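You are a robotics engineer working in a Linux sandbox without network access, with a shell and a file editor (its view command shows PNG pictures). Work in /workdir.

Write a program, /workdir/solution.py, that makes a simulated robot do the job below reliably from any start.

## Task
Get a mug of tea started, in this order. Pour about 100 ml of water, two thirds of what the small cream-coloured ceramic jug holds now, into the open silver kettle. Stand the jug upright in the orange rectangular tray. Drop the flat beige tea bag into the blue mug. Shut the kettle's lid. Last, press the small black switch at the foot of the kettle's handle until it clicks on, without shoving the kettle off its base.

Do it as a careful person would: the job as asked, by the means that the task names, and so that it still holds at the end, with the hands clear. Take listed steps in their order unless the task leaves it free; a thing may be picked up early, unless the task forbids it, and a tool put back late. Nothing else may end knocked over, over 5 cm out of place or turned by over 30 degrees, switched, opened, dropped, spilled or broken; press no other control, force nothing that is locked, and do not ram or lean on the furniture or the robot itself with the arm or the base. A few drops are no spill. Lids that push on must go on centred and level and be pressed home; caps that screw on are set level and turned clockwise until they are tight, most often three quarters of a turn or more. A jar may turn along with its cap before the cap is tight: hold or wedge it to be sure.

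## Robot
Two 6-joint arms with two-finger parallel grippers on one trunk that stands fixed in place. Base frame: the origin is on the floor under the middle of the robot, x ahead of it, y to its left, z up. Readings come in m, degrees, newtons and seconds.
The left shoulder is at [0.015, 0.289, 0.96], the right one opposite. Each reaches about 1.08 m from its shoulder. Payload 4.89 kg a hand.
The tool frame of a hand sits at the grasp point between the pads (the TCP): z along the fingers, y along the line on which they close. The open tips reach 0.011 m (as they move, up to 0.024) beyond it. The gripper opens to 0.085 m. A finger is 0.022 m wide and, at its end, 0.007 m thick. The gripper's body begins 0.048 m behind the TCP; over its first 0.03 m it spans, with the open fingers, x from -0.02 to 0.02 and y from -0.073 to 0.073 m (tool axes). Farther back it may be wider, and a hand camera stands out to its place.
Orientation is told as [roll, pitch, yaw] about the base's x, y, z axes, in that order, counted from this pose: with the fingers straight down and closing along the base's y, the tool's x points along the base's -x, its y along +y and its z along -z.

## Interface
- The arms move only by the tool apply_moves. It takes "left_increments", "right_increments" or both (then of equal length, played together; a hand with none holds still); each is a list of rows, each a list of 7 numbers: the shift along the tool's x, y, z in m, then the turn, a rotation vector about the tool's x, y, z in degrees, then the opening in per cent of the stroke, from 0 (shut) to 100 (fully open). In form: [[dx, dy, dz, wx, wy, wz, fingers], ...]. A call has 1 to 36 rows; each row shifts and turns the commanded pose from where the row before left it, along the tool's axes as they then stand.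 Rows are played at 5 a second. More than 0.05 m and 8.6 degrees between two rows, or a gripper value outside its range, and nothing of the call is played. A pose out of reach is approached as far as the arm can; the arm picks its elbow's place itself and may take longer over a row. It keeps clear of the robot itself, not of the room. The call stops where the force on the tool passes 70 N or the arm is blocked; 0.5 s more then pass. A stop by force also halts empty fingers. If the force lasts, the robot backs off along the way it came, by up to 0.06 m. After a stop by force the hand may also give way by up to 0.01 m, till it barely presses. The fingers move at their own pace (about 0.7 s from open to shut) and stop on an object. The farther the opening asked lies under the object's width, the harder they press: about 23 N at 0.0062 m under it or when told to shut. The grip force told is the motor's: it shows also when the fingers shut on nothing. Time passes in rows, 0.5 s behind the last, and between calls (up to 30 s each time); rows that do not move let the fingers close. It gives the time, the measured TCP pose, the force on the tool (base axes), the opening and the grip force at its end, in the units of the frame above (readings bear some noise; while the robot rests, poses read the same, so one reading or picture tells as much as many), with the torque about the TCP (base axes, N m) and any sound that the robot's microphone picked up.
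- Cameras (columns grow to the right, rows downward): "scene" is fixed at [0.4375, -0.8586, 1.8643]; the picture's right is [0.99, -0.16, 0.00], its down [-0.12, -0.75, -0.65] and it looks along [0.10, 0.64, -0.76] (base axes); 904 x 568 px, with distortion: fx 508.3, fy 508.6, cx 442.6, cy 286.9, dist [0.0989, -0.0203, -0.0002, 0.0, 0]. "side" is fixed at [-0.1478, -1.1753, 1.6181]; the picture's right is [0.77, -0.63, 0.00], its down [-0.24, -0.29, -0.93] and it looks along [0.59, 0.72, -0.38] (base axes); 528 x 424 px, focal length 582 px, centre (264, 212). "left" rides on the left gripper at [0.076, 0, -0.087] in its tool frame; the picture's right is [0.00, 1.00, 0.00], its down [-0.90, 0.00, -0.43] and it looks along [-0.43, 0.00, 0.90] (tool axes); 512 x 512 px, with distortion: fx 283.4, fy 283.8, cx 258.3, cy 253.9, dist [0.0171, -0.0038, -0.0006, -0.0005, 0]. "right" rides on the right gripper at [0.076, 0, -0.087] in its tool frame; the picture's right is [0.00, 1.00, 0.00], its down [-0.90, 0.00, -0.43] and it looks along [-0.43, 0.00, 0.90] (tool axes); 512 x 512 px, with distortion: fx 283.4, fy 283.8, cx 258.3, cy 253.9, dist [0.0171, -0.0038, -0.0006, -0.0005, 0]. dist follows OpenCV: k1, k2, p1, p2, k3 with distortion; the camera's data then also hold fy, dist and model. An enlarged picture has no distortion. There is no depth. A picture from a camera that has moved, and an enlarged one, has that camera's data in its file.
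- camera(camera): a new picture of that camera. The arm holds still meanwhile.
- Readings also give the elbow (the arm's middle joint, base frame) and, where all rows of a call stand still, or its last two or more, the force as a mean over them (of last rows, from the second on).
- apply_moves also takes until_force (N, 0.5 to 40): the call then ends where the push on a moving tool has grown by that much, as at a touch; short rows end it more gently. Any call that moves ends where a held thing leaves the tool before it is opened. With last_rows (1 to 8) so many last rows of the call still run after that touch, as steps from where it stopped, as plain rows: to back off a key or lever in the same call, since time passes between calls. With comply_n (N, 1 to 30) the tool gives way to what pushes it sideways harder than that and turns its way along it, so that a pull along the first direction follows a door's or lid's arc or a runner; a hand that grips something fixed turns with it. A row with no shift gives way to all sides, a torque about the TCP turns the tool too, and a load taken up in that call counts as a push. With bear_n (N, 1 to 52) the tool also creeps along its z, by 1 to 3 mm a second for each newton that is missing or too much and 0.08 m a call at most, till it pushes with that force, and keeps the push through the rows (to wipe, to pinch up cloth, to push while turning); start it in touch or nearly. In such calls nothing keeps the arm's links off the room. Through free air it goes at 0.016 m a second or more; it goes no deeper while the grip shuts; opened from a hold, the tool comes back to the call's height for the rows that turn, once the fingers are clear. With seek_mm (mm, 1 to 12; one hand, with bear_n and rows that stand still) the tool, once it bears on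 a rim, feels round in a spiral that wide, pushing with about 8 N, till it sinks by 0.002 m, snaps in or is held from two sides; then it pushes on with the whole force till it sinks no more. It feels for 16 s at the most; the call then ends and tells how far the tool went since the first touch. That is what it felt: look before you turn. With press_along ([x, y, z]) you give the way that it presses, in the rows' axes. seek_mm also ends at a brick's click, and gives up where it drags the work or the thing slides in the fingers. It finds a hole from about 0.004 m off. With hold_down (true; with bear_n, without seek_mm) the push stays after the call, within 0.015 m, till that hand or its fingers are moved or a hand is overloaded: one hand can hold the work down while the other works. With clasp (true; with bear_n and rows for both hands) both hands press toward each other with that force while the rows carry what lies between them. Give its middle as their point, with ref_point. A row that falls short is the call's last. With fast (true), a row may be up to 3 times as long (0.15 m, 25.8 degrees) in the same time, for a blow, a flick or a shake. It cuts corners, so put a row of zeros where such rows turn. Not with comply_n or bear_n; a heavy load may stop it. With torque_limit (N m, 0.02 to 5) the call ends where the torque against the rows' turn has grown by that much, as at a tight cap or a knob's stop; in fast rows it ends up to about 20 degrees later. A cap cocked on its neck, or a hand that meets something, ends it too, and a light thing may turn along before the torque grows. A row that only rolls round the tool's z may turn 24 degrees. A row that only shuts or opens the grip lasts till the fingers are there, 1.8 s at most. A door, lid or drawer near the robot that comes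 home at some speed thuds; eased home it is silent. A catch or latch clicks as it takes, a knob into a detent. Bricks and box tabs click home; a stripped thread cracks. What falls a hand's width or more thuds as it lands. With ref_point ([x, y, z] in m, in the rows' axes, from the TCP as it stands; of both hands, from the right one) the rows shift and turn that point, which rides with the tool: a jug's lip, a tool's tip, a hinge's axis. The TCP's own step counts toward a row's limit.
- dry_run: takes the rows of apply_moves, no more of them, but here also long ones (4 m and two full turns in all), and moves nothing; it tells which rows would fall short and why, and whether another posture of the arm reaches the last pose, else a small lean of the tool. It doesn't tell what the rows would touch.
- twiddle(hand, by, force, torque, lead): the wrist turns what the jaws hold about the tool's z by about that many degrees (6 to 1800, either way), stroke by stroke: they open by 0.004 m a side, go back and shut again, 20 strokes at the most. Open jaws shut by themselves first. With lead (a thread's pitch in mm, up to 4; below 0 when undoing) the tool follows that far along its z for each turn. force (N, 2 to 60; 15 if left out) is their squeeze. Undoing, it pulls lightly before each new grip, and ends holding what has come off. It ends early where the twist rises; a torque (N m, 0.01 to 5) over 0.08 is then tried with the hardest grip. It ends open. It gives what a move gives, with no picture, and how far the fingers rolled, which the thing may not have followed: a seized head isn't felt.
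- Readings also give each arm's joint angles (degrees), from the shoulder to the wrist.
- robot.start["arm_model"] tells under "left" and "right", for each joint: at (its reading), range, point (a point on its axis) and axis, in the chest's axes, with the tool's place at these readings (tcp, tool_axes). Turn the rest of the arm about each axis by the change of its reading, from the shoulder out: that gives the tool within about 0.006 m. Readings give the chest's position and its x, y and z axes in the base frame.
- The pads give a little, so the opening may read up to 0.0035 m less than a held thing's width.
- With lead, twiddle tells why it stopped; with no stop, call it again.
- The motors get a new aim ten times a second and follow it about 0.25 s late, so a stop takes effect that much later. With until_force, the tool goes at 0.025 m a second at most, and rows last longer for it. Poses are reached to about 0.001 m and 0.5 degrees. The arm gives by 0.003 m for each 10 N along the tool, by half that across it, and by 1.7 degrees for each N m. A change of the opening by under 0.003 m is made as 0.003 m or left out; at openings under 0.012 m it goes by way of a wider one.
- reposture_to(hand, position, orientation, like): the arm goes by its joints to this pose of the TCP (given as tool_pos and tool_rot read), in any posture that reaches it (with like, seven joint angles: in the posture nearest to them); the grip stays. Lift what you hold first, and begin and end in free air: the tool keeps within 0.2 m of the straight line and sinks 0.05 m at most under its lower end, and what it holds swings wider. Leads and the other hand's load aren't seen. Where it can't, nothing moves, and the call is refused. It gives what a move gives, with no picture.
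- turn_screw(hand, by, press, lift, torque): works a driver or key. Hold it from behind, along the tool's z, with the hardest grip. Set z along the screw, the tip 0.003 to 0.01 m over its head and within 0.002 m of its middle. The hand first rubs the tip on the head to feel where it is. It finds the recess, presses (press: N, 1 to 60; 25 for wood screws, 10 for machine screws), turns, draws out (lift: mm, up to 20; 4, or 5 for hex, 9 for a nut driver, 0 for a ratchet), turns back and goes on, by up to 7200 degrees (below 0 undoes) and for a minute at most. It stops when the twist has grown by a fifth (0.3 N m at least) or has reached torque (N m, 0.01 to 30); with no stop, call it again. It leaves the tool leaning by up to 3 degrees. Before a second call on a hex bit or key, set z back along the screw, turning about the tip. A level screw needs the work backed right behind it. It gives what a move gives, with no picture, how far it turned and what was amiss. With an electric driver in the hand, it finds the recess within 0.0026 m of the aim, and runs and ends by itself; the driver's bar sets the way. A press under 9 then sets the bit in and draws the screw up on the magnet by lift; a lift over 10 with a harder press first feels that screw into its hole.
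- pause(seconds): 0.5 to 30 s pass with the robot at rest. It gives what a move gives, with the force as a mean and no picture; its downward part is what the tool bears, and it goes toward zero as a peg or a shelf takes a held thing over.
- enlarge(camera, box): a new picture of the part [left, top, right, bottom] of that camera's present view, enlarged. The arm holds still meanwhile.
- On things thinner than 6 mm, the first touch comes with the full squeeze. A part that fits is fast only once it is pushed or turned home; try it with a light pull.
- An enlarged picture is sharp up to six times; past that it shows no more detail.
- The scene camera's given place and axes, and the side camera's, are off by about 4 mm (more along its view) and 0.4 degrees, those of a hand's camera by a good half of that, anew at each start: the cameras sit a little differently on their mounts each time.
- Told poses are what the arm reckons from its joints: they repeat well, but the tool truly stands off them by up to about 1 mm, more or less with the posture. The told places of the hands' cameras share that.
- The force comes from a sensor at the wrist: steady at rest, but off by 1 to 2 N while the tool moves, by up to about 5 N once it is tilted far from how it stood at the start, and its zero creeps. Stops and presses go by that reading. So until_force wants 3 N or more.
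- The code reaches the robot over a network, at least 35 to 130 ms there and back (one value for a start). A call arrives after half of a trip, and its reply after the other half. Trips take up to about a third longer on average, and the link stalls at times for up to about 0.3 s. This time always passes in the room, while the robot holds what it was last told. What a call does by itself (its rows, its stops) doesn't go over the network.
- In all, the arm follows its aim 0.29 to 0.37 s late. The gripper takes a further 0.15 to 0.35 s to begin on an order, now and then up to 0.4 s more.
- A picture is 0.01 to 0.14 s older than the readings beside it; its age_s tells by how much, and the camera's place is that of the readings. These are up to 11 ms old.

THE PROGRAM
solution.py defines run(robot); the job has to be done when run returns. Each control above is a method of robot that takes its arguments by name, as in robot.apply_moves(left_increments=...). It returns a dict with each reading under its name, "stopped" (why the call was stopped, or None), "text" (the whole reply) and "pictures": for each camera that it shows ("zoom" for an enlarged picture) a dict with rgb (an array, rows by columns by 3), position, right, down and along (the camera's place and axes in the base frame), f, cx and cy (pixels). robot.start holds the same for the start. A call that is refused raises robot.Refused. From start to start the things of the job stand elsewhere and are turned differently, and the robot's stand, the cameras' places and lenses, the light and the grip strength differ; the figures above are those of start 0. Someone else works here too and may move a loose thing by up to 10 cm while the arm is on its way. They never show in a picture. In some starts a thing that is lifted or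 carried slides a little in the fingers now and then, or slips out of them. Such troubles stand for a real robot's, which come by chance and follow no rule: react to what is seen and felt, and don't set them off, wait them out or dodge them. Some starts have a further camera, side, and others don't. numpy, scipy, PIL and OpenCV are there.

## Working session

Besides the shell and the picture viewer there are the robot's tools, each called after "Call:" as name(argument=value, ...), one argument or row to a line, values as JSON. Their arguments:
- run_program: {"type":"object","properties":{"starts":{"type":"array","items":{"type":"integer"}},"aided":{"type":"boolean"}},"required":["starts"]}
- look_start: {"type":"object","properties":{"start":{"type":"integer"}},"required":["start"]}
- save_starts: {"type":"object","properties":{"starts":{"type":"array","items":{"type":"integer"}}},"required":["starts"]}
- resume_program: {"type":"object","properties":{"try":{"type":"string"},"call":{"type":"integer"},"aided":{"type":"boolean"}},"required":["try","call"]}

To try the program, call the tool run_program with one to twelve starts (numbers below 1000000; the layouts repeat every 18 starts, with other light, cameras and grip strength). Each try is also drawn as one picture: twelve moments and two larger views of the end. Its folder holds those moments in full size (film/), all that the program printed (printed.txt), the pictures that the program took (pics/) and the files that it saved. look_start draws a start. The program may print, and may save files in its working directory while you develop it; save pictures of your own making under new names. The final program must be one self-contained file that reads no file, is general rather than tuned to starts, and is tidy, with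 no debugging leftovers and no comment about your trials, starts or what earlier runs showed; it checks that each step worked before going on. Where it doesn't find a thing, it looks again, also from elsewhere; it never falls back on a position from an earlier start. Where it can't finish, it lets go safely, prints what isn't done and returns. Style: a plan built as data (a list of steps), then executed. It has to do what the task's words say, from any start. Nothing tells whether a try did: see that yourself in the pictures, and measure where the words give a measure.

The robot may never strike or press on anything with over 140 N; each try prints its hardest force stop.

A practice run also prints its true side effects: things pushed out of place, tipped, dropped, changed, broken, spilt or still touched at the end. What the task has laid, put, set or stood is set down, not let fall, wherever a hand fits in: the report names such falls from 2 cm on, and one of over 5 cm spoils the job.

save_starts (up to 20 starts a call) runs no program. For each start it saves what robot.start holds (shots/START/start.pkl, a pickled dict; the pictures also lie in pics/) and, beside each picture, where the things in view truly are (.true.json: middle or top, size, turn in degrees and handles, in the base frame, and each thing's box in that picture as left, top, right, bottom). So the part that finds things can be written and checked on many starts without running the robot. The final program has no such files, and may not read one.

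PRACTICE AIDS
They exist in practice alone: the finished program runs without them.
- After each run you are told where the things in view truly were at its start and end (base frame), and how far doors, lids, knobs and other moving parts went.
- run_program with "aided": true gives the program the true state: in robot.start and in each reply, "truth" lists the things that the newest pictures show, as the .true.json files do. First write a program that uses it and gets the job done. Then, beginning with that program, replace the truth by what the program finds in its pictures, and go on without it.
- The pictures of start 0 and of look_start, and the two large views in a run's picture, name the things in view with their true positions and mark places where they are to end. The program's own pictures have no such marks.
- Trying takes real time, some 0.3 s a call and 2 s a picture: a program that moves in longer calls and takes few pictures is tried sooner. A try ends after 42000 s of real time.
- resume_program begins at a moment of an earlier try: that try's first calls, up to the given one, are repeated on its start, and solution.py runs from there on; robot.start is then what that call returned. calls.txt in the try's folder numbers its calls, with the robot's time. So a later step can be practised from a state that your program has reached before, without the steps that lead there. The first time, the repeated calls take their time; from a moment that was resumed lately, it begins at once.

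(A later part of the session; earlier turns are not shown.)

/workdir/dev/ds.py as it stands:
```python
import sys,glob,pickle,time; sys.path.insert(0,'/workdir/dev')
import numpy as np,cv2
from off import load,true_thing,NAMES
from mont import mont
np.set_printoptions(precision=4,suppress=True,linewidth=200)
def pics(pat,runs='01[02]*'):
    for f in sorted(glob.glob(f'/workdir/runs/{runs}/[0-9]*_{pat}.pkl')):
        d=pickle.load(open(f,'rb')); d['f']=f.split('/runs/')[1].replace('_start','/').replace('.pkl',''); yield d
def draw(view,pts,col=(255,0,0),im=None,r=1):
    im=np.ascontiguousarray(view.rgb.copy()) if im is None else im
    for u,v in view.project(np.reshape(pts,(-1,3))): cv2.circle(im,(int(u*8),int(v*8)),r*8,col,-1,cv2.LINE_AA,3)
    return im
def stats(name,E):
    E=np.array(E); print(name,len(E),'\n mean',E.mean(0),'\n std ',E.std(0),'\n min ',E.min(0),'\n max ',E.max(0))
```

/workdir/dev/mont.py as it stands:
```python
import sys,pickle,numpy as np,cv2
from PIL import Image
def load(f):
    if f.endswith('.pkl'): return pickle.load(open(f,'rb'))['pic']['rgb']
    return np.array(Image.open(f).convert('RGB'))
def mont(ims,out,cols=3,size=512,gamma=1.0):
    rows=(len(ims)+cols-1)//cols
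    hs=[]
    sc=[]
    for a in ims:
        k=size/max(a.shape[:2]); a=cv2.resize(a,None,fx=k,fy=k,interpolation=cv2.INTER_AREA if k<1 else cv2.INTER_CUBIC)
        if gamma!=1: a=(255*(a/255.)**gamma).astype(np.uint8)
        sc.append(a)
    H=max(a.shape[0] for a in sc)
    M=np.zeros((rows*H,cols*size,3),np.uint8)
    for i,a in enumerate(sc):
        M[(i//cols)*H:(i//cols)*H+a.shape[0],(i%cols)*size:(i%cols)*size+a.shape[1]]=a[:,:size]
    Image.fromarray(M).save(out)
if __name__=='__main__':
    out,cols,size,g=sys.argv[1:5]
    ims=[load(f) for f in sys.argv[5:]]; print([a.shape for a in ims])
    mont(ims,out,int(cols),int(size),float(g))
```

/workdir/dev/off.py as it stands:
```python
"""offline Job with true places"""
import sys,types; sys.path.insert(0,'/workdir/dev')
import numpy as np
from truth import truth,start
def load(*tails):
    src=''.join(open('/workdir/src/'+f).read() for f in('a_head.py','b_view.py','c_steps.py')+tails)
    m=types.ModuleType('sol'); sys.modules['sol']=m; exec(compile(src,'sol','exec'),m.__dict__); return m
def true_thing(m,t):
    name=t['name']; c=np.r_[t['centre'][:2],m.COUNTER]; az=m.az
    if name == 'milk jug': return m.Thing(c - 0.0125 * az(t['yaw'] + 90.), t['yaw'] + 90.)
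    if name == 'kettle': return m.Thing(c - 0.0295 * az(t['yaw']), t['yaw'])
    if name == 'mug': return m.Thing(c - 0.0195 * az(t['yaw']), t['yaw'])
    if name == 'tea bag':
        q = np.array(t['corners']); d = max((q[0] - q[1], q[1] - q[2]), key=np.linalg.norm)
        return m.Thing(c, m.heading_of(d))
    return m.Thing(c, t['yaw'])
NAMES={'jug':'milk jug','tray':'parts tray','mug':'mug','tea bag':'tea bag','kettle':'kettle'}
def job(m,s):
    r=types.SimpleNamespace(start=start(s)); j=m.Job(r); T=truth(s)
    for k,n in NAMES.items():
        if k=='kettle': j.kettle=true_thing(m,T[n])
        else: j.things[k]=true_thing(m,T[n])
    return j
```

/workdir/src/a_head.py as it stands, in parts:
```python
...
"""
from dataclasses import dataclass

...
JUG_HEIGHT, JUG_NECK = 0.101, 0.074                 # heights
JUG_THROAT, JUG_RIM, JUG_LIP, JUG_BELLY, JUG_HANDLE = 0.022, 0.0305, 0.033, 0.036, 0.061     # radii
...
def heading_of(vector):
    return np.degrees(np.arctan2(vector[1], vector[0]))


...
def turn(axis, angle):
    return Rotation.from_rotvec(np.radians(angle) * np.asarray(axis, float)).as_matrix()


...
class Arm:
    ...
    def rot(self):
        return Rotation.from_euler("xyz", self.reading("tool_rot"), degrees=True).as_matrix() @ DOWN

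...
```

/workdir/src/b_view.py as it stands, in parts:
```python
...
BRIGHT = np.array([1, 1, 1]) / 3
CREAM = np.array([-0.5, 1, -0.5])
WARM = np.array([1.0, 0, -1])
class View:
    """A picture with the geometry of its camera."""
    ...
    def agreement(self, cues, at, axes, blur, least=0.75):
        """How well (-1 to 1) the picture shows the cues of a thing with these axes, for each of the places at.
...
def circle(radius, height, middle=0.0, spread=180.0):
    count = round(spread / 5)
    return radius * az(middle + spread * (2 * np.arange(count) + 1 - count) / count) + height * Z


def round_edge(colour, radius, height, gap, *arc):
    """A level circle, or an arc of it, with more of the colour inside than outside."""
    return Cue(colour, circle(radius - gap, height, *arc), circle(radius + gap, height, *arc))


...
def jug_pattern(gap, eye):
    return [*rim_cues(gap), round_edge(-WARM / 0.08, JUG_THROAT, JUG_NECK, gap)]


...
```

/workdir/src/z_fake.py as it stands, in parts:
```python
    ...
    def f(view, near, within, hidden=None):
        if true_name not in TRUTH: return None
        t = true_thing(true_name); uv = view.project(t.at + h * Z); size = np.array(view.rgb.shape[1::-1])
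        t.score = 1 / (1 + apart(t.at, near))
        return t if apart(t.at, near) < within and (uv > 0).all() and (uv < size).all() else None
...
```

```bash
cd /workdir/src; python3 - <<'EOF'
s=open('b_view.py').read()
s+='''

def fit_held_jug(view, foot, axes, pivot):
    """The foot, axes and score of a held jug, which may have slid, and swung about the line pivot."""
    rim, angle = foot + JUG_HEIGHT * axes[:, 2], 0.0
    for reach, gap, swing in ((6, 0.002, 4), (2, 0.001, 2), (2, 0.0005, 1), (2, 0.00025, 0.5)):
        rims = rim + gap * np.mgrid[(slice(-reach, reach + 1),) * 3].reshape(3, -1).T
        angles = angle + swing * np.arange(-reach, reach + 1)
        cues = jug_pattern(max(gap, 0.001), None)
        scores = np.array([view.agreement(cues, rims - JUG_HEIGHT * swung[:, 2], swung, max(gap / 2, 0.0005))
                           for swung in (turn(pivot, angle) @ axes for angle in angles)])
        i, k = np.unravel_index(scores.argmax(), scores.shape)
        rim, angle = rims[k], angles[i]
    axes = turn(pivot, angle) @ axes
    return rim - JUG_HEIGHT * axes[:, 2], axes, scores[i, k]
'''
open('b_view.py','w').write(s)
EOF
cd ../dev; cat > p12.py <<'EOF'
from ds import *
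from scipy.spatial.transform import Rotation
m=load(); E={'left':[],'right':[]}; out=[]
def tool(d):
    s=d['state']; c=d['cam']; return np.array(s[c+'_tool_pos']),Rotation.from_euler('xyz',s[c+'_tool_rot'],degrees=True).as_matrix()@m.DOWN
if __name__=='__main__':
  for d in pics('check_hold_*'):
    T=d['truth']['milk jug']; v=m.View(d['pic']); pos,rot=tool(d); foot,axes=pos+rot@d['held'][0],rot@d['held'][1]
    t0=time.time(); f,a,s=m.fit_held_jug(v,foot,axes,rot[:,1]); dt=time.time()-t0
    ang=np.degrees(Rotation.from_matrix(a@axes.T).as_rotvec()@rot[:,1]); tilt=np.degrees(np.arccos(a[2,2]))
    row=[ang,tilt-T['tilt'],(f[2]-.027*np.sin(np.radians(tilt))-T['foot_top_z'][0])*1000,*((f-foot)@rot*1000),s]; E[d['cam']].append(row); out.append((d['f'],f,a,s))
    if abs(row[1])>3 or s<.35: print(d['f'],T['tilt'],np.round(row,1),round(s,2))
  for k in E: stats(k,E[k])
  pickle.dump(out,open('p12.pkl','wb')); print(dt)
EOF
python3 p12.py
```

```text
010/202/010_check_hold_lz 0 [-4.   4.  -0.8 -5.1 -0.2 -9.6  0.6] 0.65
010/202/011_check_hold_lz 0 [-3.5  3.6 -0.2 -4.2 -0.  -8.9  0.6] 0.61
010/202/013_check_hold_lz 1 [-4.   3.  -1.  -4.5 -0.6 -9.1  0.6] 0.6
010/202/017_check_hold_rz 0 [-8.5  8.5 -6.2 -9.5  1.6 -5.6  0.6] 0.59
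010/204/011_check_hold_lz 0 [-3.5  3.5  1.5  0.   1.4 -5.9  0.6] 0.63
010/204/012_check_hold_lz 0 [-3.   3.1  2.3  0.8  1.2 -5.2  0.6] 0.59
010/205/008_check_hold_lz 0 [-3.   3.  -0.1 -1.8 -1.  -4.6  0.7] 0.67
010/205/015_check_hold_rz 0 [-8.   8.1 -1.6 -7.3 -1.2 -9.7  0.6] 0.57
010/205/017_check_hold_rz 0 [-6.   5.7  0.  -5.3 -1.2 -8.5  0.6] 0.56
010/205/018_check_hold_rz 0 [-4.   4.2 -0.4 -4.1 -1.6 -5.7  0.6] 0.56
010/206/012_check_hold_lz 9 [-12.    3.    9.9  -1.3  -2.9 -17.    0.6] 0.58
010/206/019_check_hold_rz 0 [-4.   4.1  1.2 -2.3  1.5 -6.5  0.5] 0.49
010/207/017_check_hold_rz 0 [-8.   8.  -1.7 -7.  -0.3 -8.4  0.5] 0.53
010/207/019_check_hold_rz 4 [-13.5   9.8   3.8  -8.2  -0.7 -15.1   0.6] 0.62
010/207/020_check_hold_rz 4 [-11.5   7.5   3.   -7.8  -0.7 -12.4   0.6] 0.64
010/217/017_check_hold_rz 6 [-22.   16.    4.8 -24.4   2.4 -26.9   0.5] 0.5
010/217/019_check_hold_rz 6 [-11.5   5.6   4.6 -16.3   2.4 -12.8   0.5] 0.55
010/217/020_check_hold_rz 6 [-10.5   4.6   4.  -15.7   2.6 -11.5   0.6] 0.6
012/216/010_check_hold_lz 1 [ -5.5   4.5   5.2   0.4   0.7 -13.4   0.6] 0.59
012/216/013_check_hold_lz 1 [ -4.    3.1   6.1   1.6   0.5 -11.6   0.6] 0.59
012/216/017_check_hold_rz 0 [-6.   6.1 -5.6 -8.  -1.6 -3.2  0.6] 0.57
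012/218/017_check_hold_rz 1 [-6.   5.1 -0.4 -4.9  0.6 -6.8  0.5] 0.52
012/218/020_check_hold_rz 1 [-4.   3.1  0.4 -2.6  0.4 -5.1  0.6] 0.64
012/219/017_check_hold_rz 0 [-6.5  6.5 -3.7 -7.6 -1.7 -4.6  0.5] 0.51
012/219/019_check_hold_rz 2 [-6.   3.9 -0.6 -6.2 -1.3 -5.6  0.6] 0.59
012/220/010_check_hold_lz 0 [-3.   3.1 -2.6 -5.6 -2.3 -6.4  0.6] 0.64
012/220/017_check_hold_rz 0 [-3.5  3.5 -1.9 -5.1  0.5 -3.9  0.6] 0.56
012/220/019_check_hold_rz 7 [-14.    7.2   3.1 -19.    0.2 -14.    0.6] 0.58
012/220/020_check_hold_rz 7 [-13.5   6.7   2.6 -18.8   0.6 -13.5   0.6] 0.59
012/221/010_check_hold_lz 0 [-3.   3.1  1.6  0.1 -2.7 -5.3  0.6] 0.64
012/221/017_check_hold_rz 0 [-6.5  6.5 -3.3 -6.9 -0.5 -5.1  0.5] 0.52
012/222/018_check_hold_rz 0 [-9.   9.  -3.2 -7.7  0.8 -7.4  0.5] 0.53
012/222/020_check_hold_rz 6 [-17.   11.1   2.9 -17.7   0.7 -14.4   0.6] 0.58
012/222/021_check_hold_rz 6 [-10.    4.1   1.2 -13.4   0.5  -4.1   0.6] 0.59
012/224/012_check_hold_lz 0 [ -3.5   3.2   4.7   0.1   1.9 -11.7   0.6] 0.61
012/224/019_check_hold_rz 1 [-9.   8.  -0.7 -7.3 -3.  -9.4  0.6] 0.57
012/224/021_check_hold_rz 1 [-8.   6.9 -0.3 -6.2 -2.8 -8.8  0.6] 0.63
012/224/022_check_hold_rz 1 [-4.   3.4  0.3 -3.4 -2.4 -3.6  0.7] 0.67
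012/226/010_check_hold_lz 0 [-3.   3.1  3.2  0.2  1.2 -7.5  0.6] 0.62
012/226/011_check_hold_lz 0 [-3.   3.2  3.7  0.3  1.  -7.9  0.6] 0.59
012/226/017_check_hold_rz 0 [-6.5  6.6 -6.4 -8.5 -0.3 -1.8  0.6] 0.58
012/226/019_check_hold_rz 0 [-4.   4.2 -5.2 -6.2 -0.7  0.3  0.6] 0.61
012/226/020_check_hold_rz 0 [-4.   3.9 -6.1 -6.2 -0.6  0.3  0.6] 0.63
012/227/017_check_hold_rz 1 [-8.   7.1 -8.  -8.6  1.9 -1.3  0.6] 0.57
012/227/019_check_hold_rz 6 [-17.5  11.4  -2.2 -20.6   1.4 -10.2   0.5] 0.54
012/227/020_check_hold_rz 6 [-11.5   5.3  -2.6 -15.8   2.   -2.7   0.6] 0.57
012/229/017_check_hold_rz 1 [-7.5  6.7 -2.8 -6.9 -0.2 -5.9  0.5] 0.5
012/229/019_check_hold_rz 5 [-11.    5.9   2.4  -7.3  -0.8  -8.4   0.6] 0.6
012/229/020_check_hold_rz 5 [-10.    4.8   1.3  -6.6  -0.5  -7.1   0.6] 0.65
012/231/012_check_hold_lz 0 [-3.   3.1 -0.  -2.1  1.4 -5.6  0.6] 0.56
012/231/017_check_hold_rz 0 [-7.   7.  -3.4 -7.6  2.1 -6.4  0.5] 0.48
012/233/015_check_hold_rz 1 [-7.   6.1 -0.5 -2.2  0.3 -4.5  0.6] 0.56
012/233/017_check_hold_rz 0 [-9.5  9.3 -0.4 -4.2  0.1 -8.5  0.6] 0.61
012/233/018_check_hold_rz 1 [-6.   4.9 -0.5 -1.   0.2 -3.5  0.7] 0.65
left 72 
 mean [-3.8056  1.7131  2.8068 -1.2468 -0.267  -6.8601  0.5721] 
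 std  [2.4503 1.1823 2.9725 2.1472 1.3679 3.6743 0.0506] 
 min  [-12.5     -0.9823  -2.6205  -6.1004  -3.1044 -16.98     0.4571] 
 max  [-0.5     4.5058 11.7492  2.5028  1.9039 -0.9062  0.6713]
right 51 
 mean [-7.098   5.3805 -0.8332 -7.2881  0.0711 -6.0847  0.5836] 
 std  [4.659  3.1227 3.0486 5.6338 1.4111 5.2096 0.0483] 
 min  [-22.       0.213   -8.0024 -24.4379  -2.9917 -26.9165   0.4777] 
 max  [-0.5    15.9999  4.84    0.6347  2.633   2.0359  0.6859]
1.7173612117767334
```

```bash
cd /workdir/dev; cat > p13.py <<'EOF'
from p12 import *
F={k:(f,a) for k,f,a,s in pickle.load(open('p12.pkl','rb'))}; ims=[]
for d in pics('check_hold_*'):
    if d['f'] in('012/221/011_check_hold_lz','012/221/012_check_hold_lz','012/221/017_check_hold_rz','012/229/017_check_hold_rz'):
        v=m.View(d['pic']); f,a=F[d['f']]; im=None
        for P,col in((m.circle(.0305,.0987),(255,0,0)),(m.circle(.022,.074),(0,0,255))): im=draw(v,f+P@a.T,col,im)
        ims.append(im); print(d['f'],d['truth']['milk jug']['tilt'],(v.eye-f)@a)
mont(ims,'/workdir/view/a.png',2,850)
EOF
python3 p13.py
```

```text
012/221/011_check_hold_lz 1 [-0.0416 -0.0028  0.1826]
012/221/012_check_hold_lz 1 [-0.0401 -0.0029  0.1834]
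012/221/017_check_hold_rz 0 [-0.0154  0.0001  0.1925]
012/229/017_check_hold_rz 1 [-0.0169  0.0001  0.1913]
```

View /workdir/view/a.png

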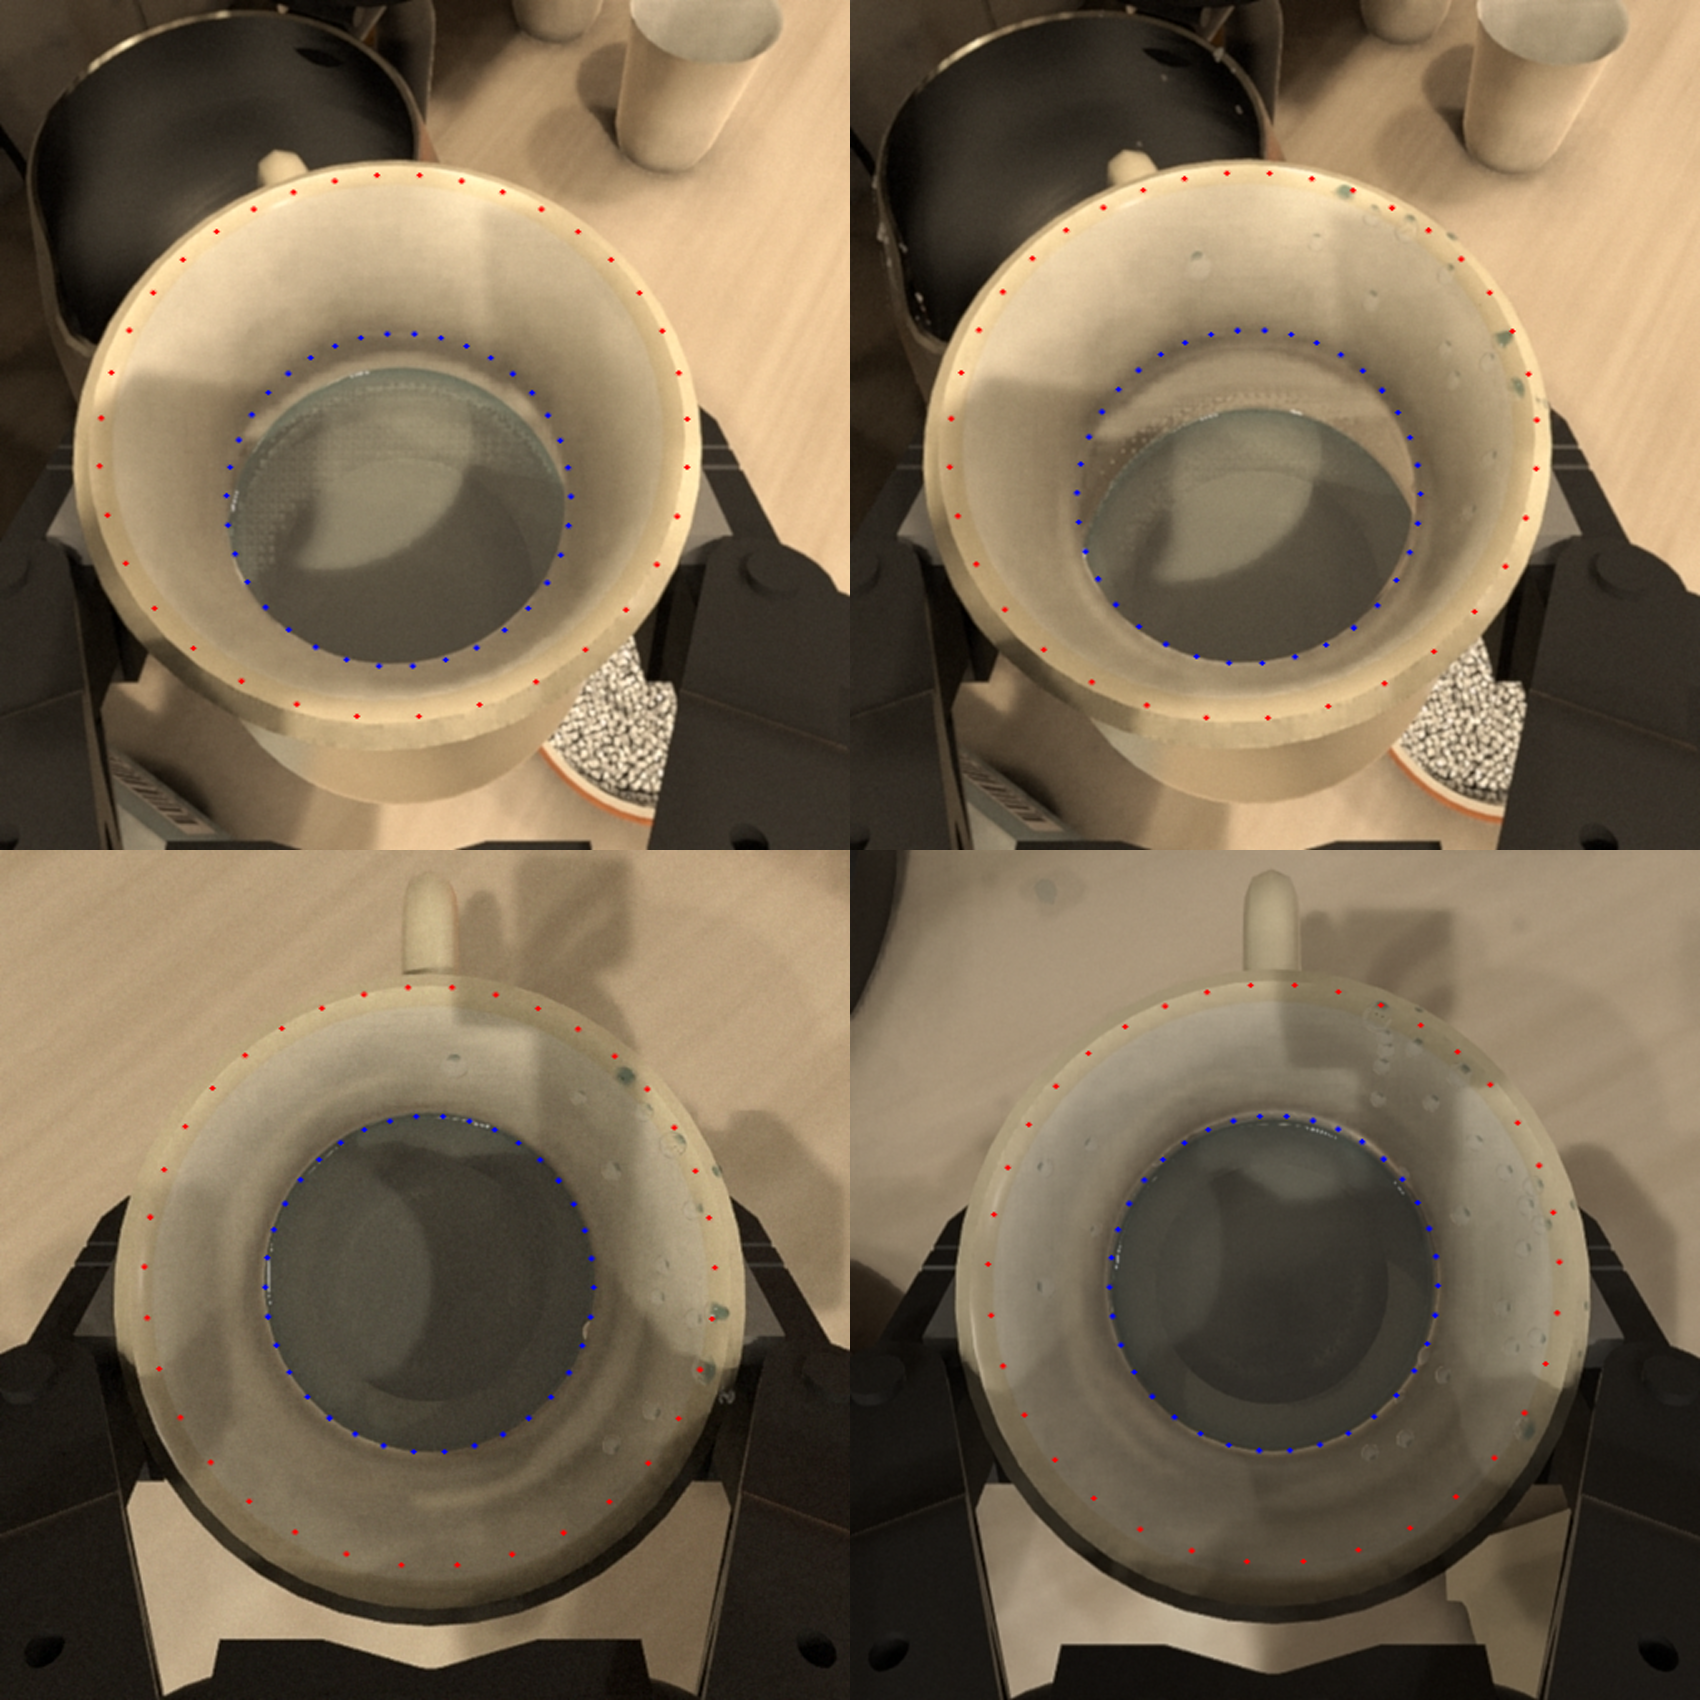

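```bash
cd /workdir/dev; cat > p14.py <<'EOF'
from p12 import *
from scipy import optimize
F={k:(f,a) for k,f,a,s in pickle.load(open('p12.pkl','rb'))}; D=[]
for d in pics('check_hold_*'):
    if d['truth']['milk jug']['tilt']==0:
        v=m.View(d['pic']); f,a=F[d['f']]; pos,rot=tool(d); ax=rot@d['held'][1]; ax=m.turn(m.Z,m.heading_of(ax[:,0])); D.append([v,f+.1*a[:,2]-.1*m.Z,ax,d['cam']])
D=[x for x in D if x[3]=='left'][::3]+[x for x in D if x[3]=='right']
print(len(D))
def cues(p,g):
    p=np.array(p)/1000; o=m.round_edge(m.BRIGHT/.15,.033,.0985,g,0,120); o.either_way=True
    return [m.round_edge(-m.CREAM/.02,p[0],p[1],g),o,m.round_edge(-m.WARM/.15,p[2],p[3],g,180,90)]
def nm(f,p,s): return optimize.minimize(f,p,method='Nelder-Mead',options=dict(initial_simplex=np.r_[[p],p+np.eye(len(p))*s],xatol=.03,fatol=1e-3))
p=np.array([29.3,99.5,22,74])
for g in(.0012,.0009,.0006,.0006,.0006,.0006,.0006,.0006):
    C=cues(p,g)
    for x in D: x[1]=x[1]+nm(lambda q:-x[0].agreement(C,x[1]+q/1000,x[2],g/2),np.zeros(3),1).x/1000
    r=nm(lambda p:-np.mean([v.agreement(cues(p,g),f,a,g/2) for v,f,a,_ in D]),p,.5); p=r.x; print(g,p.round(2),round(-r.fun,3))
for cam in('left','right'): print(cam,np.mean([[v.agreement([c],f,a,.0003) for c in cues(p,.0006)] for v,f,a,k in D if k==cam],0))
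ims=[]
for v,f,a,_ in (D[3],D[-3]):
    im=None
    for c,col in zip(cues(p,0),((255,0,0),(0,255,0),(0,0,255))): im=draw(v,f+c.high@a.T,col,im)
    ims.append(im)
mont(ims,'/workdir/view/a.png',2,800)
EOF
python3 p14.py
```

```text
34
0.0012 [29.24 99.5  22.09 73.56] 0.74
0.0009 [29.17 99.58 22.13 73.15] 0.73
0.0006 [29.12 99.57 22.12 72.75] 0.7
0.0006 [29.07 99.57 22.09 72.67] 0.702
0.0006 [29.03 99.57 22.05 72.67] 0.704
0.0006 [29.   99.56 22.03 72.55] 0.705
0.0006 [28.98 99.51 22.01 72.51] 0.706
0.0006 [28.96 99.49 22.   72.5 ] 0.706
left [0.7151 0.7839 0.4484]
right [0.7083 0.8123 0.6113]
```

View /workdir/view/a.png

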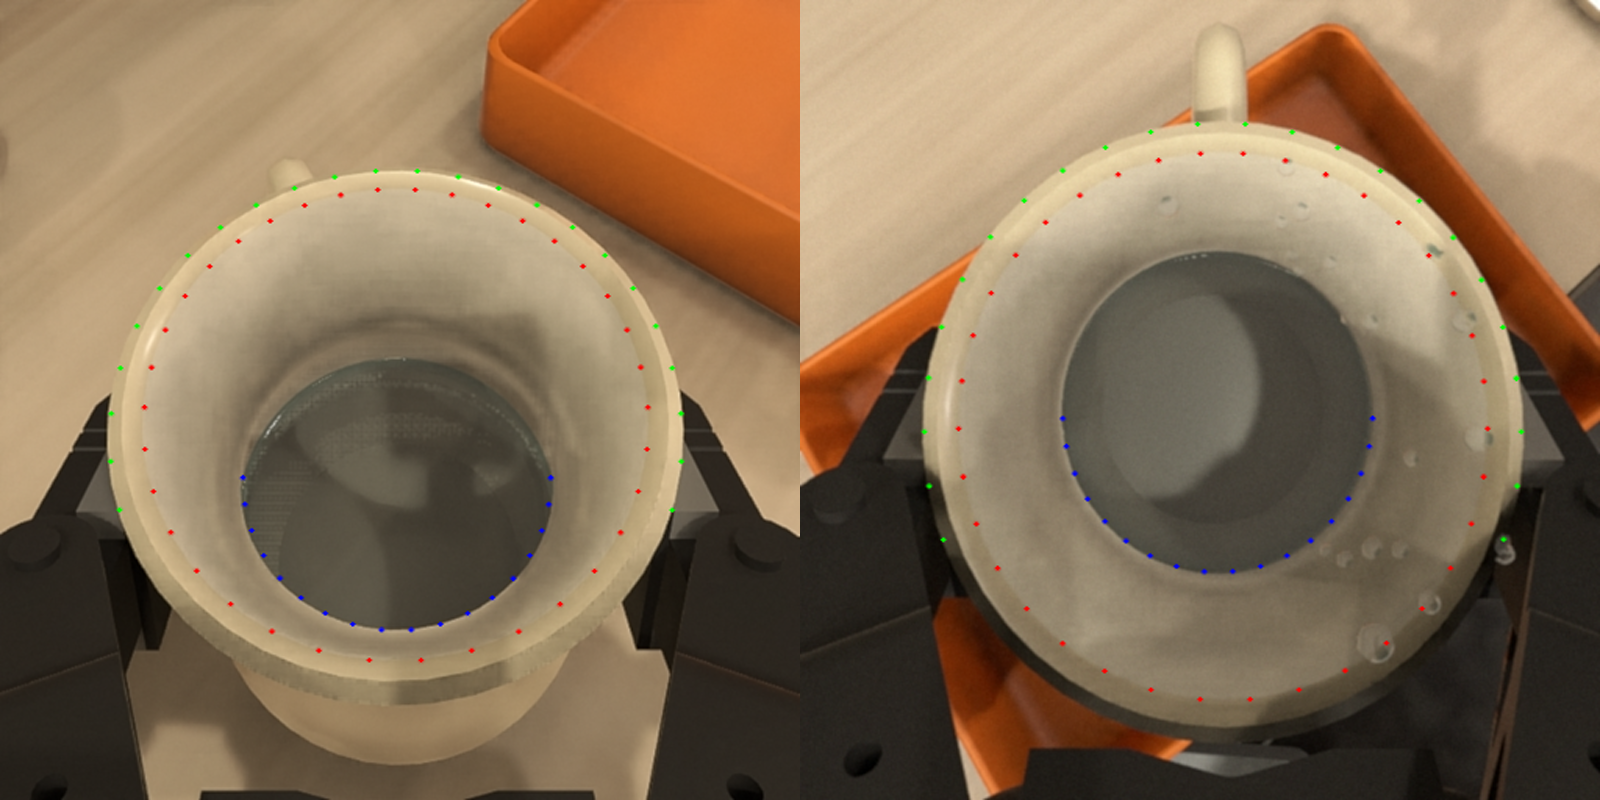

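```bash
cd /workdir/src; python3 - <<'EOF'
s=open('b_view.py').read()
s=s[:s.index('def fit_held_jug')]+'''def held_jug_cues(gap):
    """From close by: the inner edge of the cream lip, its outline, and the near edge of the throat."""
    return [round_edge(-CREAM / 0.02, 0.029, JUG_HEIGHT - 0.0015, gap),
            replace(round_edge(BRIGHT / 0.15, JUG_LIP, JUG_HEIGHT - 0.0025, gap, 0, 120), either_way=True),
            round_edge(-WARM / 0.15, JUG_THROAT, JUG_NECK - 0.0015, gap, 180, 90)]


def fit_held_jug(view, foot, axes, pivot):
    """The foot, axes and score of a held jug, which may have slid, and swung about the line pivot."""
    rim, angle = foot + JUG_HEIGHT * axes[:, 2], 0.0
    for reach, step, swing in ((7, 0.002, 3), (3, 0.001, 2), (3, 0.0005, 1), (3, 0.00025, 0.5)):
        rims = rim + step * np.mgrid[(slice(-reach, reach + 1),) * 3].reshape(3, -1).T
        angles = angle + swing * np.arange(-reach, reach + 1)
        gap = 0.0005 + 0.6 * step
        scores = np.array([view.agreement(held_jug_cues(gap), rims - JUG_HEIGHT * swung[:, 2], swung, gap / 2)
                           for swung in (turn(pivot, angle) @ axes for angle in angles)])
        i, k = np.unravel_index(scores.argmax(), scores.shape)
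        rim, angle = rims[k], angles[i]
    axes = turn(pivot, angle) @ axes
    return rim - JUG_HEIGHT * axes[:, 2], axes, scores[i, k]
'''
open('b_view.py','w').write(s)
s=open('a_head.py').read().replace("import dataclass","import dataclass, replace")
open('a_head.py','w').write(s)
EOF
cd ../dev; python3 p12.py
```

```text
010/217/017_check_hold_rz 6 [-10.5   4.5   4.6 -16.4   2.7 -13.1   0.7] 0.7
left 72 
 mean [-1.625  -0.2432  1.5194 -1.163  -0.7151 -2.553   0.6623] 
 std  [2.6151 0.6758 2.7233 2.3197 1.404  3.1502 0.0399] 
 min  [-10.      -2.7994  -2.6051  -6.4336  -3.6577 -11.0129   0.4962] 
 max  [1.     1.0028 9.1563 3.0861 1.291  2.2231 0.7195]
right 51 
 mean [-1.951   0.6928  0.8491 -2.3241  0.1923 -1.2629  0.7293] 
 std  [2.9758 0.8693 2.5783 4.9418 1.4354 3.1433 0.0412] 
 min  [-10.5     -1.1     -4.9209 -16.3973  -2.7259 -13.068    0.6555] 
 max  [2.5    4.5    5.8978 4.7888 2.8159 3.9131 0.7993]
0.8398599624633789
```

```bash
cd /workdir/dev; cat > p15.py <<'EOF'
from p12 import *
F={k:(f,a) for k,f,a,s in pickle.load(open('p12.pkl','rb'))}; G={}
for d in pics('check_hold_*'): G.setdefault(d['f'][:7],[]).append(d)
hs=np.arange(.008,.07,.0005); rs=np.arange(.022,.035,.00025)
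for k,ds in G.items():
    row=[]
    for d in ds[1:3]+ds[4:5]:
        v=m.View(d['pic']); f,a=F[d['f']]; sp=45 if d['cam']=='left' else 180
        S=np.array([v.agreement([m.round_edge(-m.WARM/.2,r,0,.0008,0,sp)],f+hs[:,None]*a[:,2],np.eye(3) if 0 else a,.0003) for r in rs])
        i,j=np.unravel_index(S.argmax(),S.shape)
        fix=[hs[S[np.abs(rs-r).argmin()].argmax()] for r in ((.026,.027,.028) if not row else (.030,.031,.032))]
        row.append('r %.1f h %.1f (%.2f) %s'%(rs[i]*1000,hs[j]*1000,S[i,j],(np.array(fix)*1000).round(1)))
    st=[d['state'] for d in ds[1:3]]
    print(k,' | '.join(row),[s['left_wrist_force'][2] for s in st])
EOF
python3 p15.py; grep -n "pause" ../runs/012_start221/calls.txt | head -3; python3 -c "
import pickle;d=pickle.load(open('/workdir/runs/012_start221/011_check_hold_lz.pkl','rb'));print(d['state']);print(d['truth'].keys()); print(d['truth']['milk jug'],d['truth']['kettle'])"
```

```text
010/202 r 22.0 h 64.5 (0.54) [55.5 53.  50.5] | r 30.0 h 30.5 (0.52) [30.5 28.  25.5] | r 22.5 h 70.0 (0.61) [29.5 24.  18. ] [0.2, 0.4]
010/204 r 23.2 h 60.5 (0.52) [54.5 52.  50. ] | r 27.5 h 35.0 (0.52) [29.  26.5 24. ] [-3.8, -2.8]
010/205 r 24.0 h 58.5 (0.51) [54.  51.5 49.5] | r 30.0 h 26.0 (0.52) [26.  23.5 21. ] | r 22.8 h 69.0 (0.65) [30.5 25.  20. ] [-2.6, -1.7]
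010/206 r 22.0 h 62.5 (0.56) [55.  53.  51.5] | r 27.5 h 34.0 (0.51) [29.5 28.  26. ] | r 22.0 h 70.0 (0.45) [36.  31.5 27. ] [-4.2, -3.1]
010/207 r 23.5 h 60.5 (0.60) [56. 54. 52.] | r 28.8 h 30.0 (0.56) [27. 25. 23.] | r 22.2 h 70.0 (0.61) [28.5 23.  18. ] [-3.2, -2.9]
010/217 r 22.0 h 63.0 (0.59) [56.  54.  52.5] | r 26.0 h 34.0 (0.54) [25.5 23.5 21.5] | r 23.2 h 60.5 (0.50) [33.  29.  25.5] [-2.1, -1.2]
012/216 r 26.5 h 53.0 (0.51) [54. 52. 50.] | r 29.5 h 29.5 (0.50) [28.  25.5 23. ] | r 22.8 h 69.0 (0.60) [29.  23.5 18. ] [-3.1, -2.6]
012/218 r 26.3 h 54.0 (0.58) [54.5 52.5 50. ] | r 22.2 h 50.0 (0.55) [31.5 29.5 27. ] | r 22.5 h 70.0 (0.64) [29.5 24.5 19. ] [-3.2, -2.1]
012/219 r 24.2 h 58.5 (0.58) [55.  53.5 51.5] | r 25.5 h 36.0 (0.55) [26.  23.5 21.5] | r 22.2 h 70.0 (0.58) [29.5 24.5 19.5] [-5.6, -4.8]
012/220 r 24.2 h 59.0 (0.56) [55.5 53.5 51.5] | r 28.3 h 31.0 (0.48) [27. 25. 23.] | r 22.2 h 70.0 (0.62) [35.5 31.  27. ] [-2.7, -2.2]
012/221 r 23.8 h 59.5 (0.56) [55.  52.5 50.5] | r 29.8 h 29.0 (0.53) [28.5 26.  23.5] | r 22.8 h 69.5 (0.62) [31. 26. 21.] [-2.5, -1.2]
012/222 r 22.0 h 64.5 (0.51) [55.5 53.  51. ] | r 25.0 h 38.0 (0.41) [28.5 26.5 24.5] | r 22.5 h 69.0 (0.59) [32.  27.5 23. ] [-5.5, -5.1]
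012/224 r 23.2 h 61.5 (0.51) [55.5 53.  51. ] | r 28.0 h 33.5 (0.52) [28.5 26.  23. ] | r 23.5 h 63.5 (0.60) [29.5 25.  21. ] [-4.4, -3.4]
012/226 r 22.2 h 62.0 (0.50) [54.  51.5 49.5] | r 29.8 h 28.5 (0.53) [28.  25.5 23. ] | r 22.5 h 70.0 (0.62) [28.  22.5 17. ] [-4.0, -2.9]
012/227 r 23.2 h 61.0 (0.58) [55.  52.5 50.5] | r 23.2 h 44.5 (0.54) [28.5 26.5 24. ] | r 22.5 h 69.5 (0.55) [34.  29.5 25. ] [-4.3, -3.4]
012/229 r 22.8 h 62.0 (0.61) [56.  54.  52.5] | r 28.0 h 30.5 (0.58) [26.5 24.  22. ] | r 25.5 h 51.5 (0.61) [26.5 21.  15.5] [-2.6, -1.7]
012/231 r 23.5 h 60.5 (0.54) [55.  53.  50.5] | r 23.5 h 44.5 (0.53) [28.5 26.  23. ] | r 23.2 h 66.0 (0.65) [30.  24.5 19.5] [-2.8, -1.4]
012/233 r 24.2 h 58.0 (0.54) [54. 52. 50.] | r 25.0 h 39.5 (0.55) [27.  25.  22.5] | r 22.8 h 66.5 (0.61) [33.5 29.  24.5] [-2.5, -0.8]
45:45 83.1 s pause
49:49 98.0 s pause
52:52 106.4 s pause
{'stopped': None, 'text': 't: 83.1\nleft_tool_pos: [0.7176, 0.2518, 1.1925]\nleft_tool_rot: [-0.1, 58.1, 124.0]\nleft_wrist_force: [-2.1, 0.6, -2.5]\nleft_mean force: [-2.22, 0.45, -2.13]\nleft_ft_torque: [0.05, -0.07, 0.17]\nleft_opening: 0.0584\nleft_gripper_force: 28.8\nleft_joint angles: [-14.5, 8.2, 0.0, 97.7, 134.2, 36.9, 123.9]\nleft_elbow: [0.121, 0.4279, 1.3811]\nright_tool_pos: [0.3398, -0.5185, 1.2913]\nright_tool_rot: [-0.2, 0.4, -0.1]\nright_wrist_force: [0.0, 0.2, 0.1]\nright_mean force: [-0.04, 0.01, 0.15]\nright_ft_torque: [-0.03, 0.03, 0.0]\nright_opening: 0.0851\nright_gripper_force: 0.0\nright_joint angles: [-45.9, -24.8, 0.0, 86.1, 61.2, 90.4, -45.7]\nright_elbow: [-0.059, -0.287, 1.346]\nchest position: [-0.0, -0.0001, 0.9601]\nchest axes: [[1.0, 0.0, -0.0001], [0.0, 1.0, 0.0], [0.0001, 0.0, 1.0]]', 't': 83.1, 'left_tool_pos': [0.7176, 0.2518, 1.1925], 'left_tool_rot': [-0.1, 58.1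, 124.0], 'left_wrist_force': [-2.1, 0.6, -2.5], 'left_mean force': [-2.22, 0.45, -2.13], 'left_ft_torque': [0.05, -0.07, 0.17], 'left_opening': 0.0584, 'left_gripper_force': 28.8, 'left_joint angles': [-14.5, 8.2, 0.0, 97.7, 134.2, 36.9, 123.9], 'left_elbow': [0.121, 0.4279, 1.3811], 'right_tool_pos': [0.3398, -0.5185, 1.2913], 'right_tool_rot': [-0.2, 0.4, -0.1], 'right_wrist_force': [0.0, 0.2, 0.1], 'right_mean force': [-0.04, 0.01, 0.15], 'right_ft_torque': [-0.03, 0.03, 0.0], 'right_opening': 0.0851, 'right_gripper_force': 0.0, 'right_joint angles': [-45.9, -24.8, 0.0, 86.1, 61.2, 90.4, -45.7], 'right_elbow': [-0.059, -0.287, 1.346], 'chest position': [-0.0, -0.0001, 0.9601], 'chest axes': [[1.0, 0.0, -0.0001], [0.0, 1.0, 0.0], [0.0001, 0.0, 1.0]]}
dict_keys(['milk jug', 'kettle', 'parts tray', 'tea bag', 'mug', 'kettle lid', 'kettle switch', 'teaspoon', 'plastic cup', 'lid', 'sugar dish', 'wipes pack', 'tissue box', 'kettle base', 'kettle base plug', 'cutlery drawer', 'juice bottle', 'tea box', 'coffee jar', 'utensil drawer', 'kettle base cord'])
{'name': 'milk jug', 'centre': [0.731, 0.24, 1.166], 'size': [0.071, 0.096, 0.101], 'yaw': -125.0, 'tilt': 1, 'foot_top_z': [1.115, 1.218]} {'name': 'kettle', 'centre': [0.831, 0.149, 1.031], 'size': [0.219, 0.16, 0.19], 'yaw': -78.0, 'tilt': 0, 'foot_top_z': [0.936, 1.126], 'handles': [[0.85, 0.058, 1.04]]}
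```

```bash
cd /workdir/dev; cat > p16.py <<'EOF'
from p12 import *
G={}
for d in pics('check_hold_lz'): G.setdefault(d['f'][:7],[]).append(d)
E=[]
for k,ds in G.items():
    a,b=(d['state'] for d in ds[1:3]); dl=np.subtract(b['left_mean force'],a['left_mean force']); dr=np.subtract(b['right_mean force'],a['right_mean force'])
    E.append([*dl,*dr]); print(k,dl,dr,round(b['t']-a['t']),[d['truth']['milk jug']['tilt'] for d in ds[1:3]])
stats('d',E)
EOF
python3 p16.py; cat ../runs/012_start221/printed.txt | head -30
```

```text
010/202 [-0.24 -0.61  0.  ] [-0.09  0.07  0.12] 23 [0, 1]
010/204 [ 0.55 -0.26  0.88] [-0.04 -0.15 -0.3 ] 23 [0, 0]
010/205 [ 0.5  -0.11  1.05] [-0.18 -0.15 -0.34] 23 [0, 1]
010/206 [0.23 0.37 0.95] [-0.2   1.18  0.07] 23 [4, 9]
010/207 [0.54 0.47 0.61] [-0.12  0.03 -0.26] 24 [4, 4]
010/217 [0.18 0.26 0.74] [ 0.22 -0.88 -0.16] 23 [5, 5]
012/216 [ 0.51 -0.12  0.68] [-0.8   0.77 -0.66] 24 [1, 1]
012/218 [0.01 0.14 1.05] [ 0.56  0.71 -0.13] 22 [1, 1]
012/219 [0.07 0.61 0.82] [-1.45 -1.03  1.05] 23 [5, 5]
012/220 [-0.07  0.4   0.65] [0.31 0.32 0.42] 23 [3, 6]
012/221 [0.73 0.08 0.95] [-0.12  0.08 -0.27] 23 [1, 1]
012/222 [-0.34  0.01  0.43] [ 0.01 -0.48  0.5 ] 22 [1, 8]
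012/224 [-0.07  0.55  0.67] [-0.04  0.02  1.31] 22 [0, 0]
012/226 [-0.2   0.11  1.1 ] [ 0.36 -0.22 -0.04] 23 [0, 1]
012/227 [0.78 0.44 0.82] [-0.31  0.28  0.  ] 23 [1, 2]
012/229 [-0.43  0.59  0.83] [-0.51 -0.19  0.29] 22 [5, 5]
012/231 [1.58 0.48 1.08] [-0.01 -0.22  0.1 ] 23 [1, 0]
012/233 [1.09 0.18 1.64] [-1.52 -0.2  -0.71] 24 [1, 0]
d 18 
 mean [ 0.3011  0.1994  0.8306 -0.2183 -0.0033  0.055 ] 
 std  [0.5162 0.3208 0.3254 0.5401 0.5253 0.5074] 
 min  [-0.43 -0.61  0.   -1.52 -1.03 -0.71] 
 max  [1.58 0.61 1.64 0.56 1.18 1.31]
   moved milk jug [0.559, -0.185, 0.978] 139.0 -> [0.577, -0.184, 0.978] -131.0 t 38.9 L [0.34 0.52 1.29] R [ 0.57 -0.18  1.03]
water 147.6635929879351 48.442395325290065 73.49487477412524
water 45.49798735102352 48.442395325290065 73.49487477412524
   heard click 247.9 [-0.4, 1.6, 6.0] [0.8116, 0.1794, 1.1734]
   heard click 270.9 [0.8, 0.3, 2.1] [0.8894, 0.0704, 0.9774]
```

```bash
cd /workdir/dev; cat > p17.py <<'EOF'
from ds import *
m=load(); ims=[]; G={}
for d in pics('press_switch_*','012*'): G.setdefault(d['f'][:7],[]).append(d)
print(d['truth']['kettle switch'],d['truth']['kettle lid'])
for k,ds in list(G.items())[:10]:
    d=ds[0]; t=true_thing(m,d['truth']['kettle']); v=m.View(d['pic']); R=m.turn(m.Z,t.heading+24)
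    P=np.array([(x,y,.041) for x in(.096,.11,.125) for y in(-.013,0,.013)])
    ims.append(draw(v,t.at+P@R.T,(255,0,0),r=2))
for d in list(pics('bag_to_mug_lz','012*'))[:12:1][2:12]: ims.append(d['pic']['rgb'])
mont(ims,'/workdir/view/a.png',5,340)
EOF
python3 p17.py
```

```text
{'name': 'kettle switch', 'centre': [0.94, 0.089, 0.949], 'handles': [[0.943, 0.084, 0.951]], 'moves': 'turns', 'axis': [0.81, 0.59, 0.0], 'pivot': [0.918, 0.119, 0.958], 'now': 14.0, 'shut_open': [0.0, 14.0]} {'name': 'kettle lid', 'centre': [0.876, 0.175, 1.125], 'handles': [[0.873, 0.189, 1.148]], 'moves': 'turns', 'axis': [0.98, 0.21, 0.0], 'pivot': [0.887, 0.123, 1.125], 'now': -0.0, 'shut_open': [0.0, 82.0]}
```

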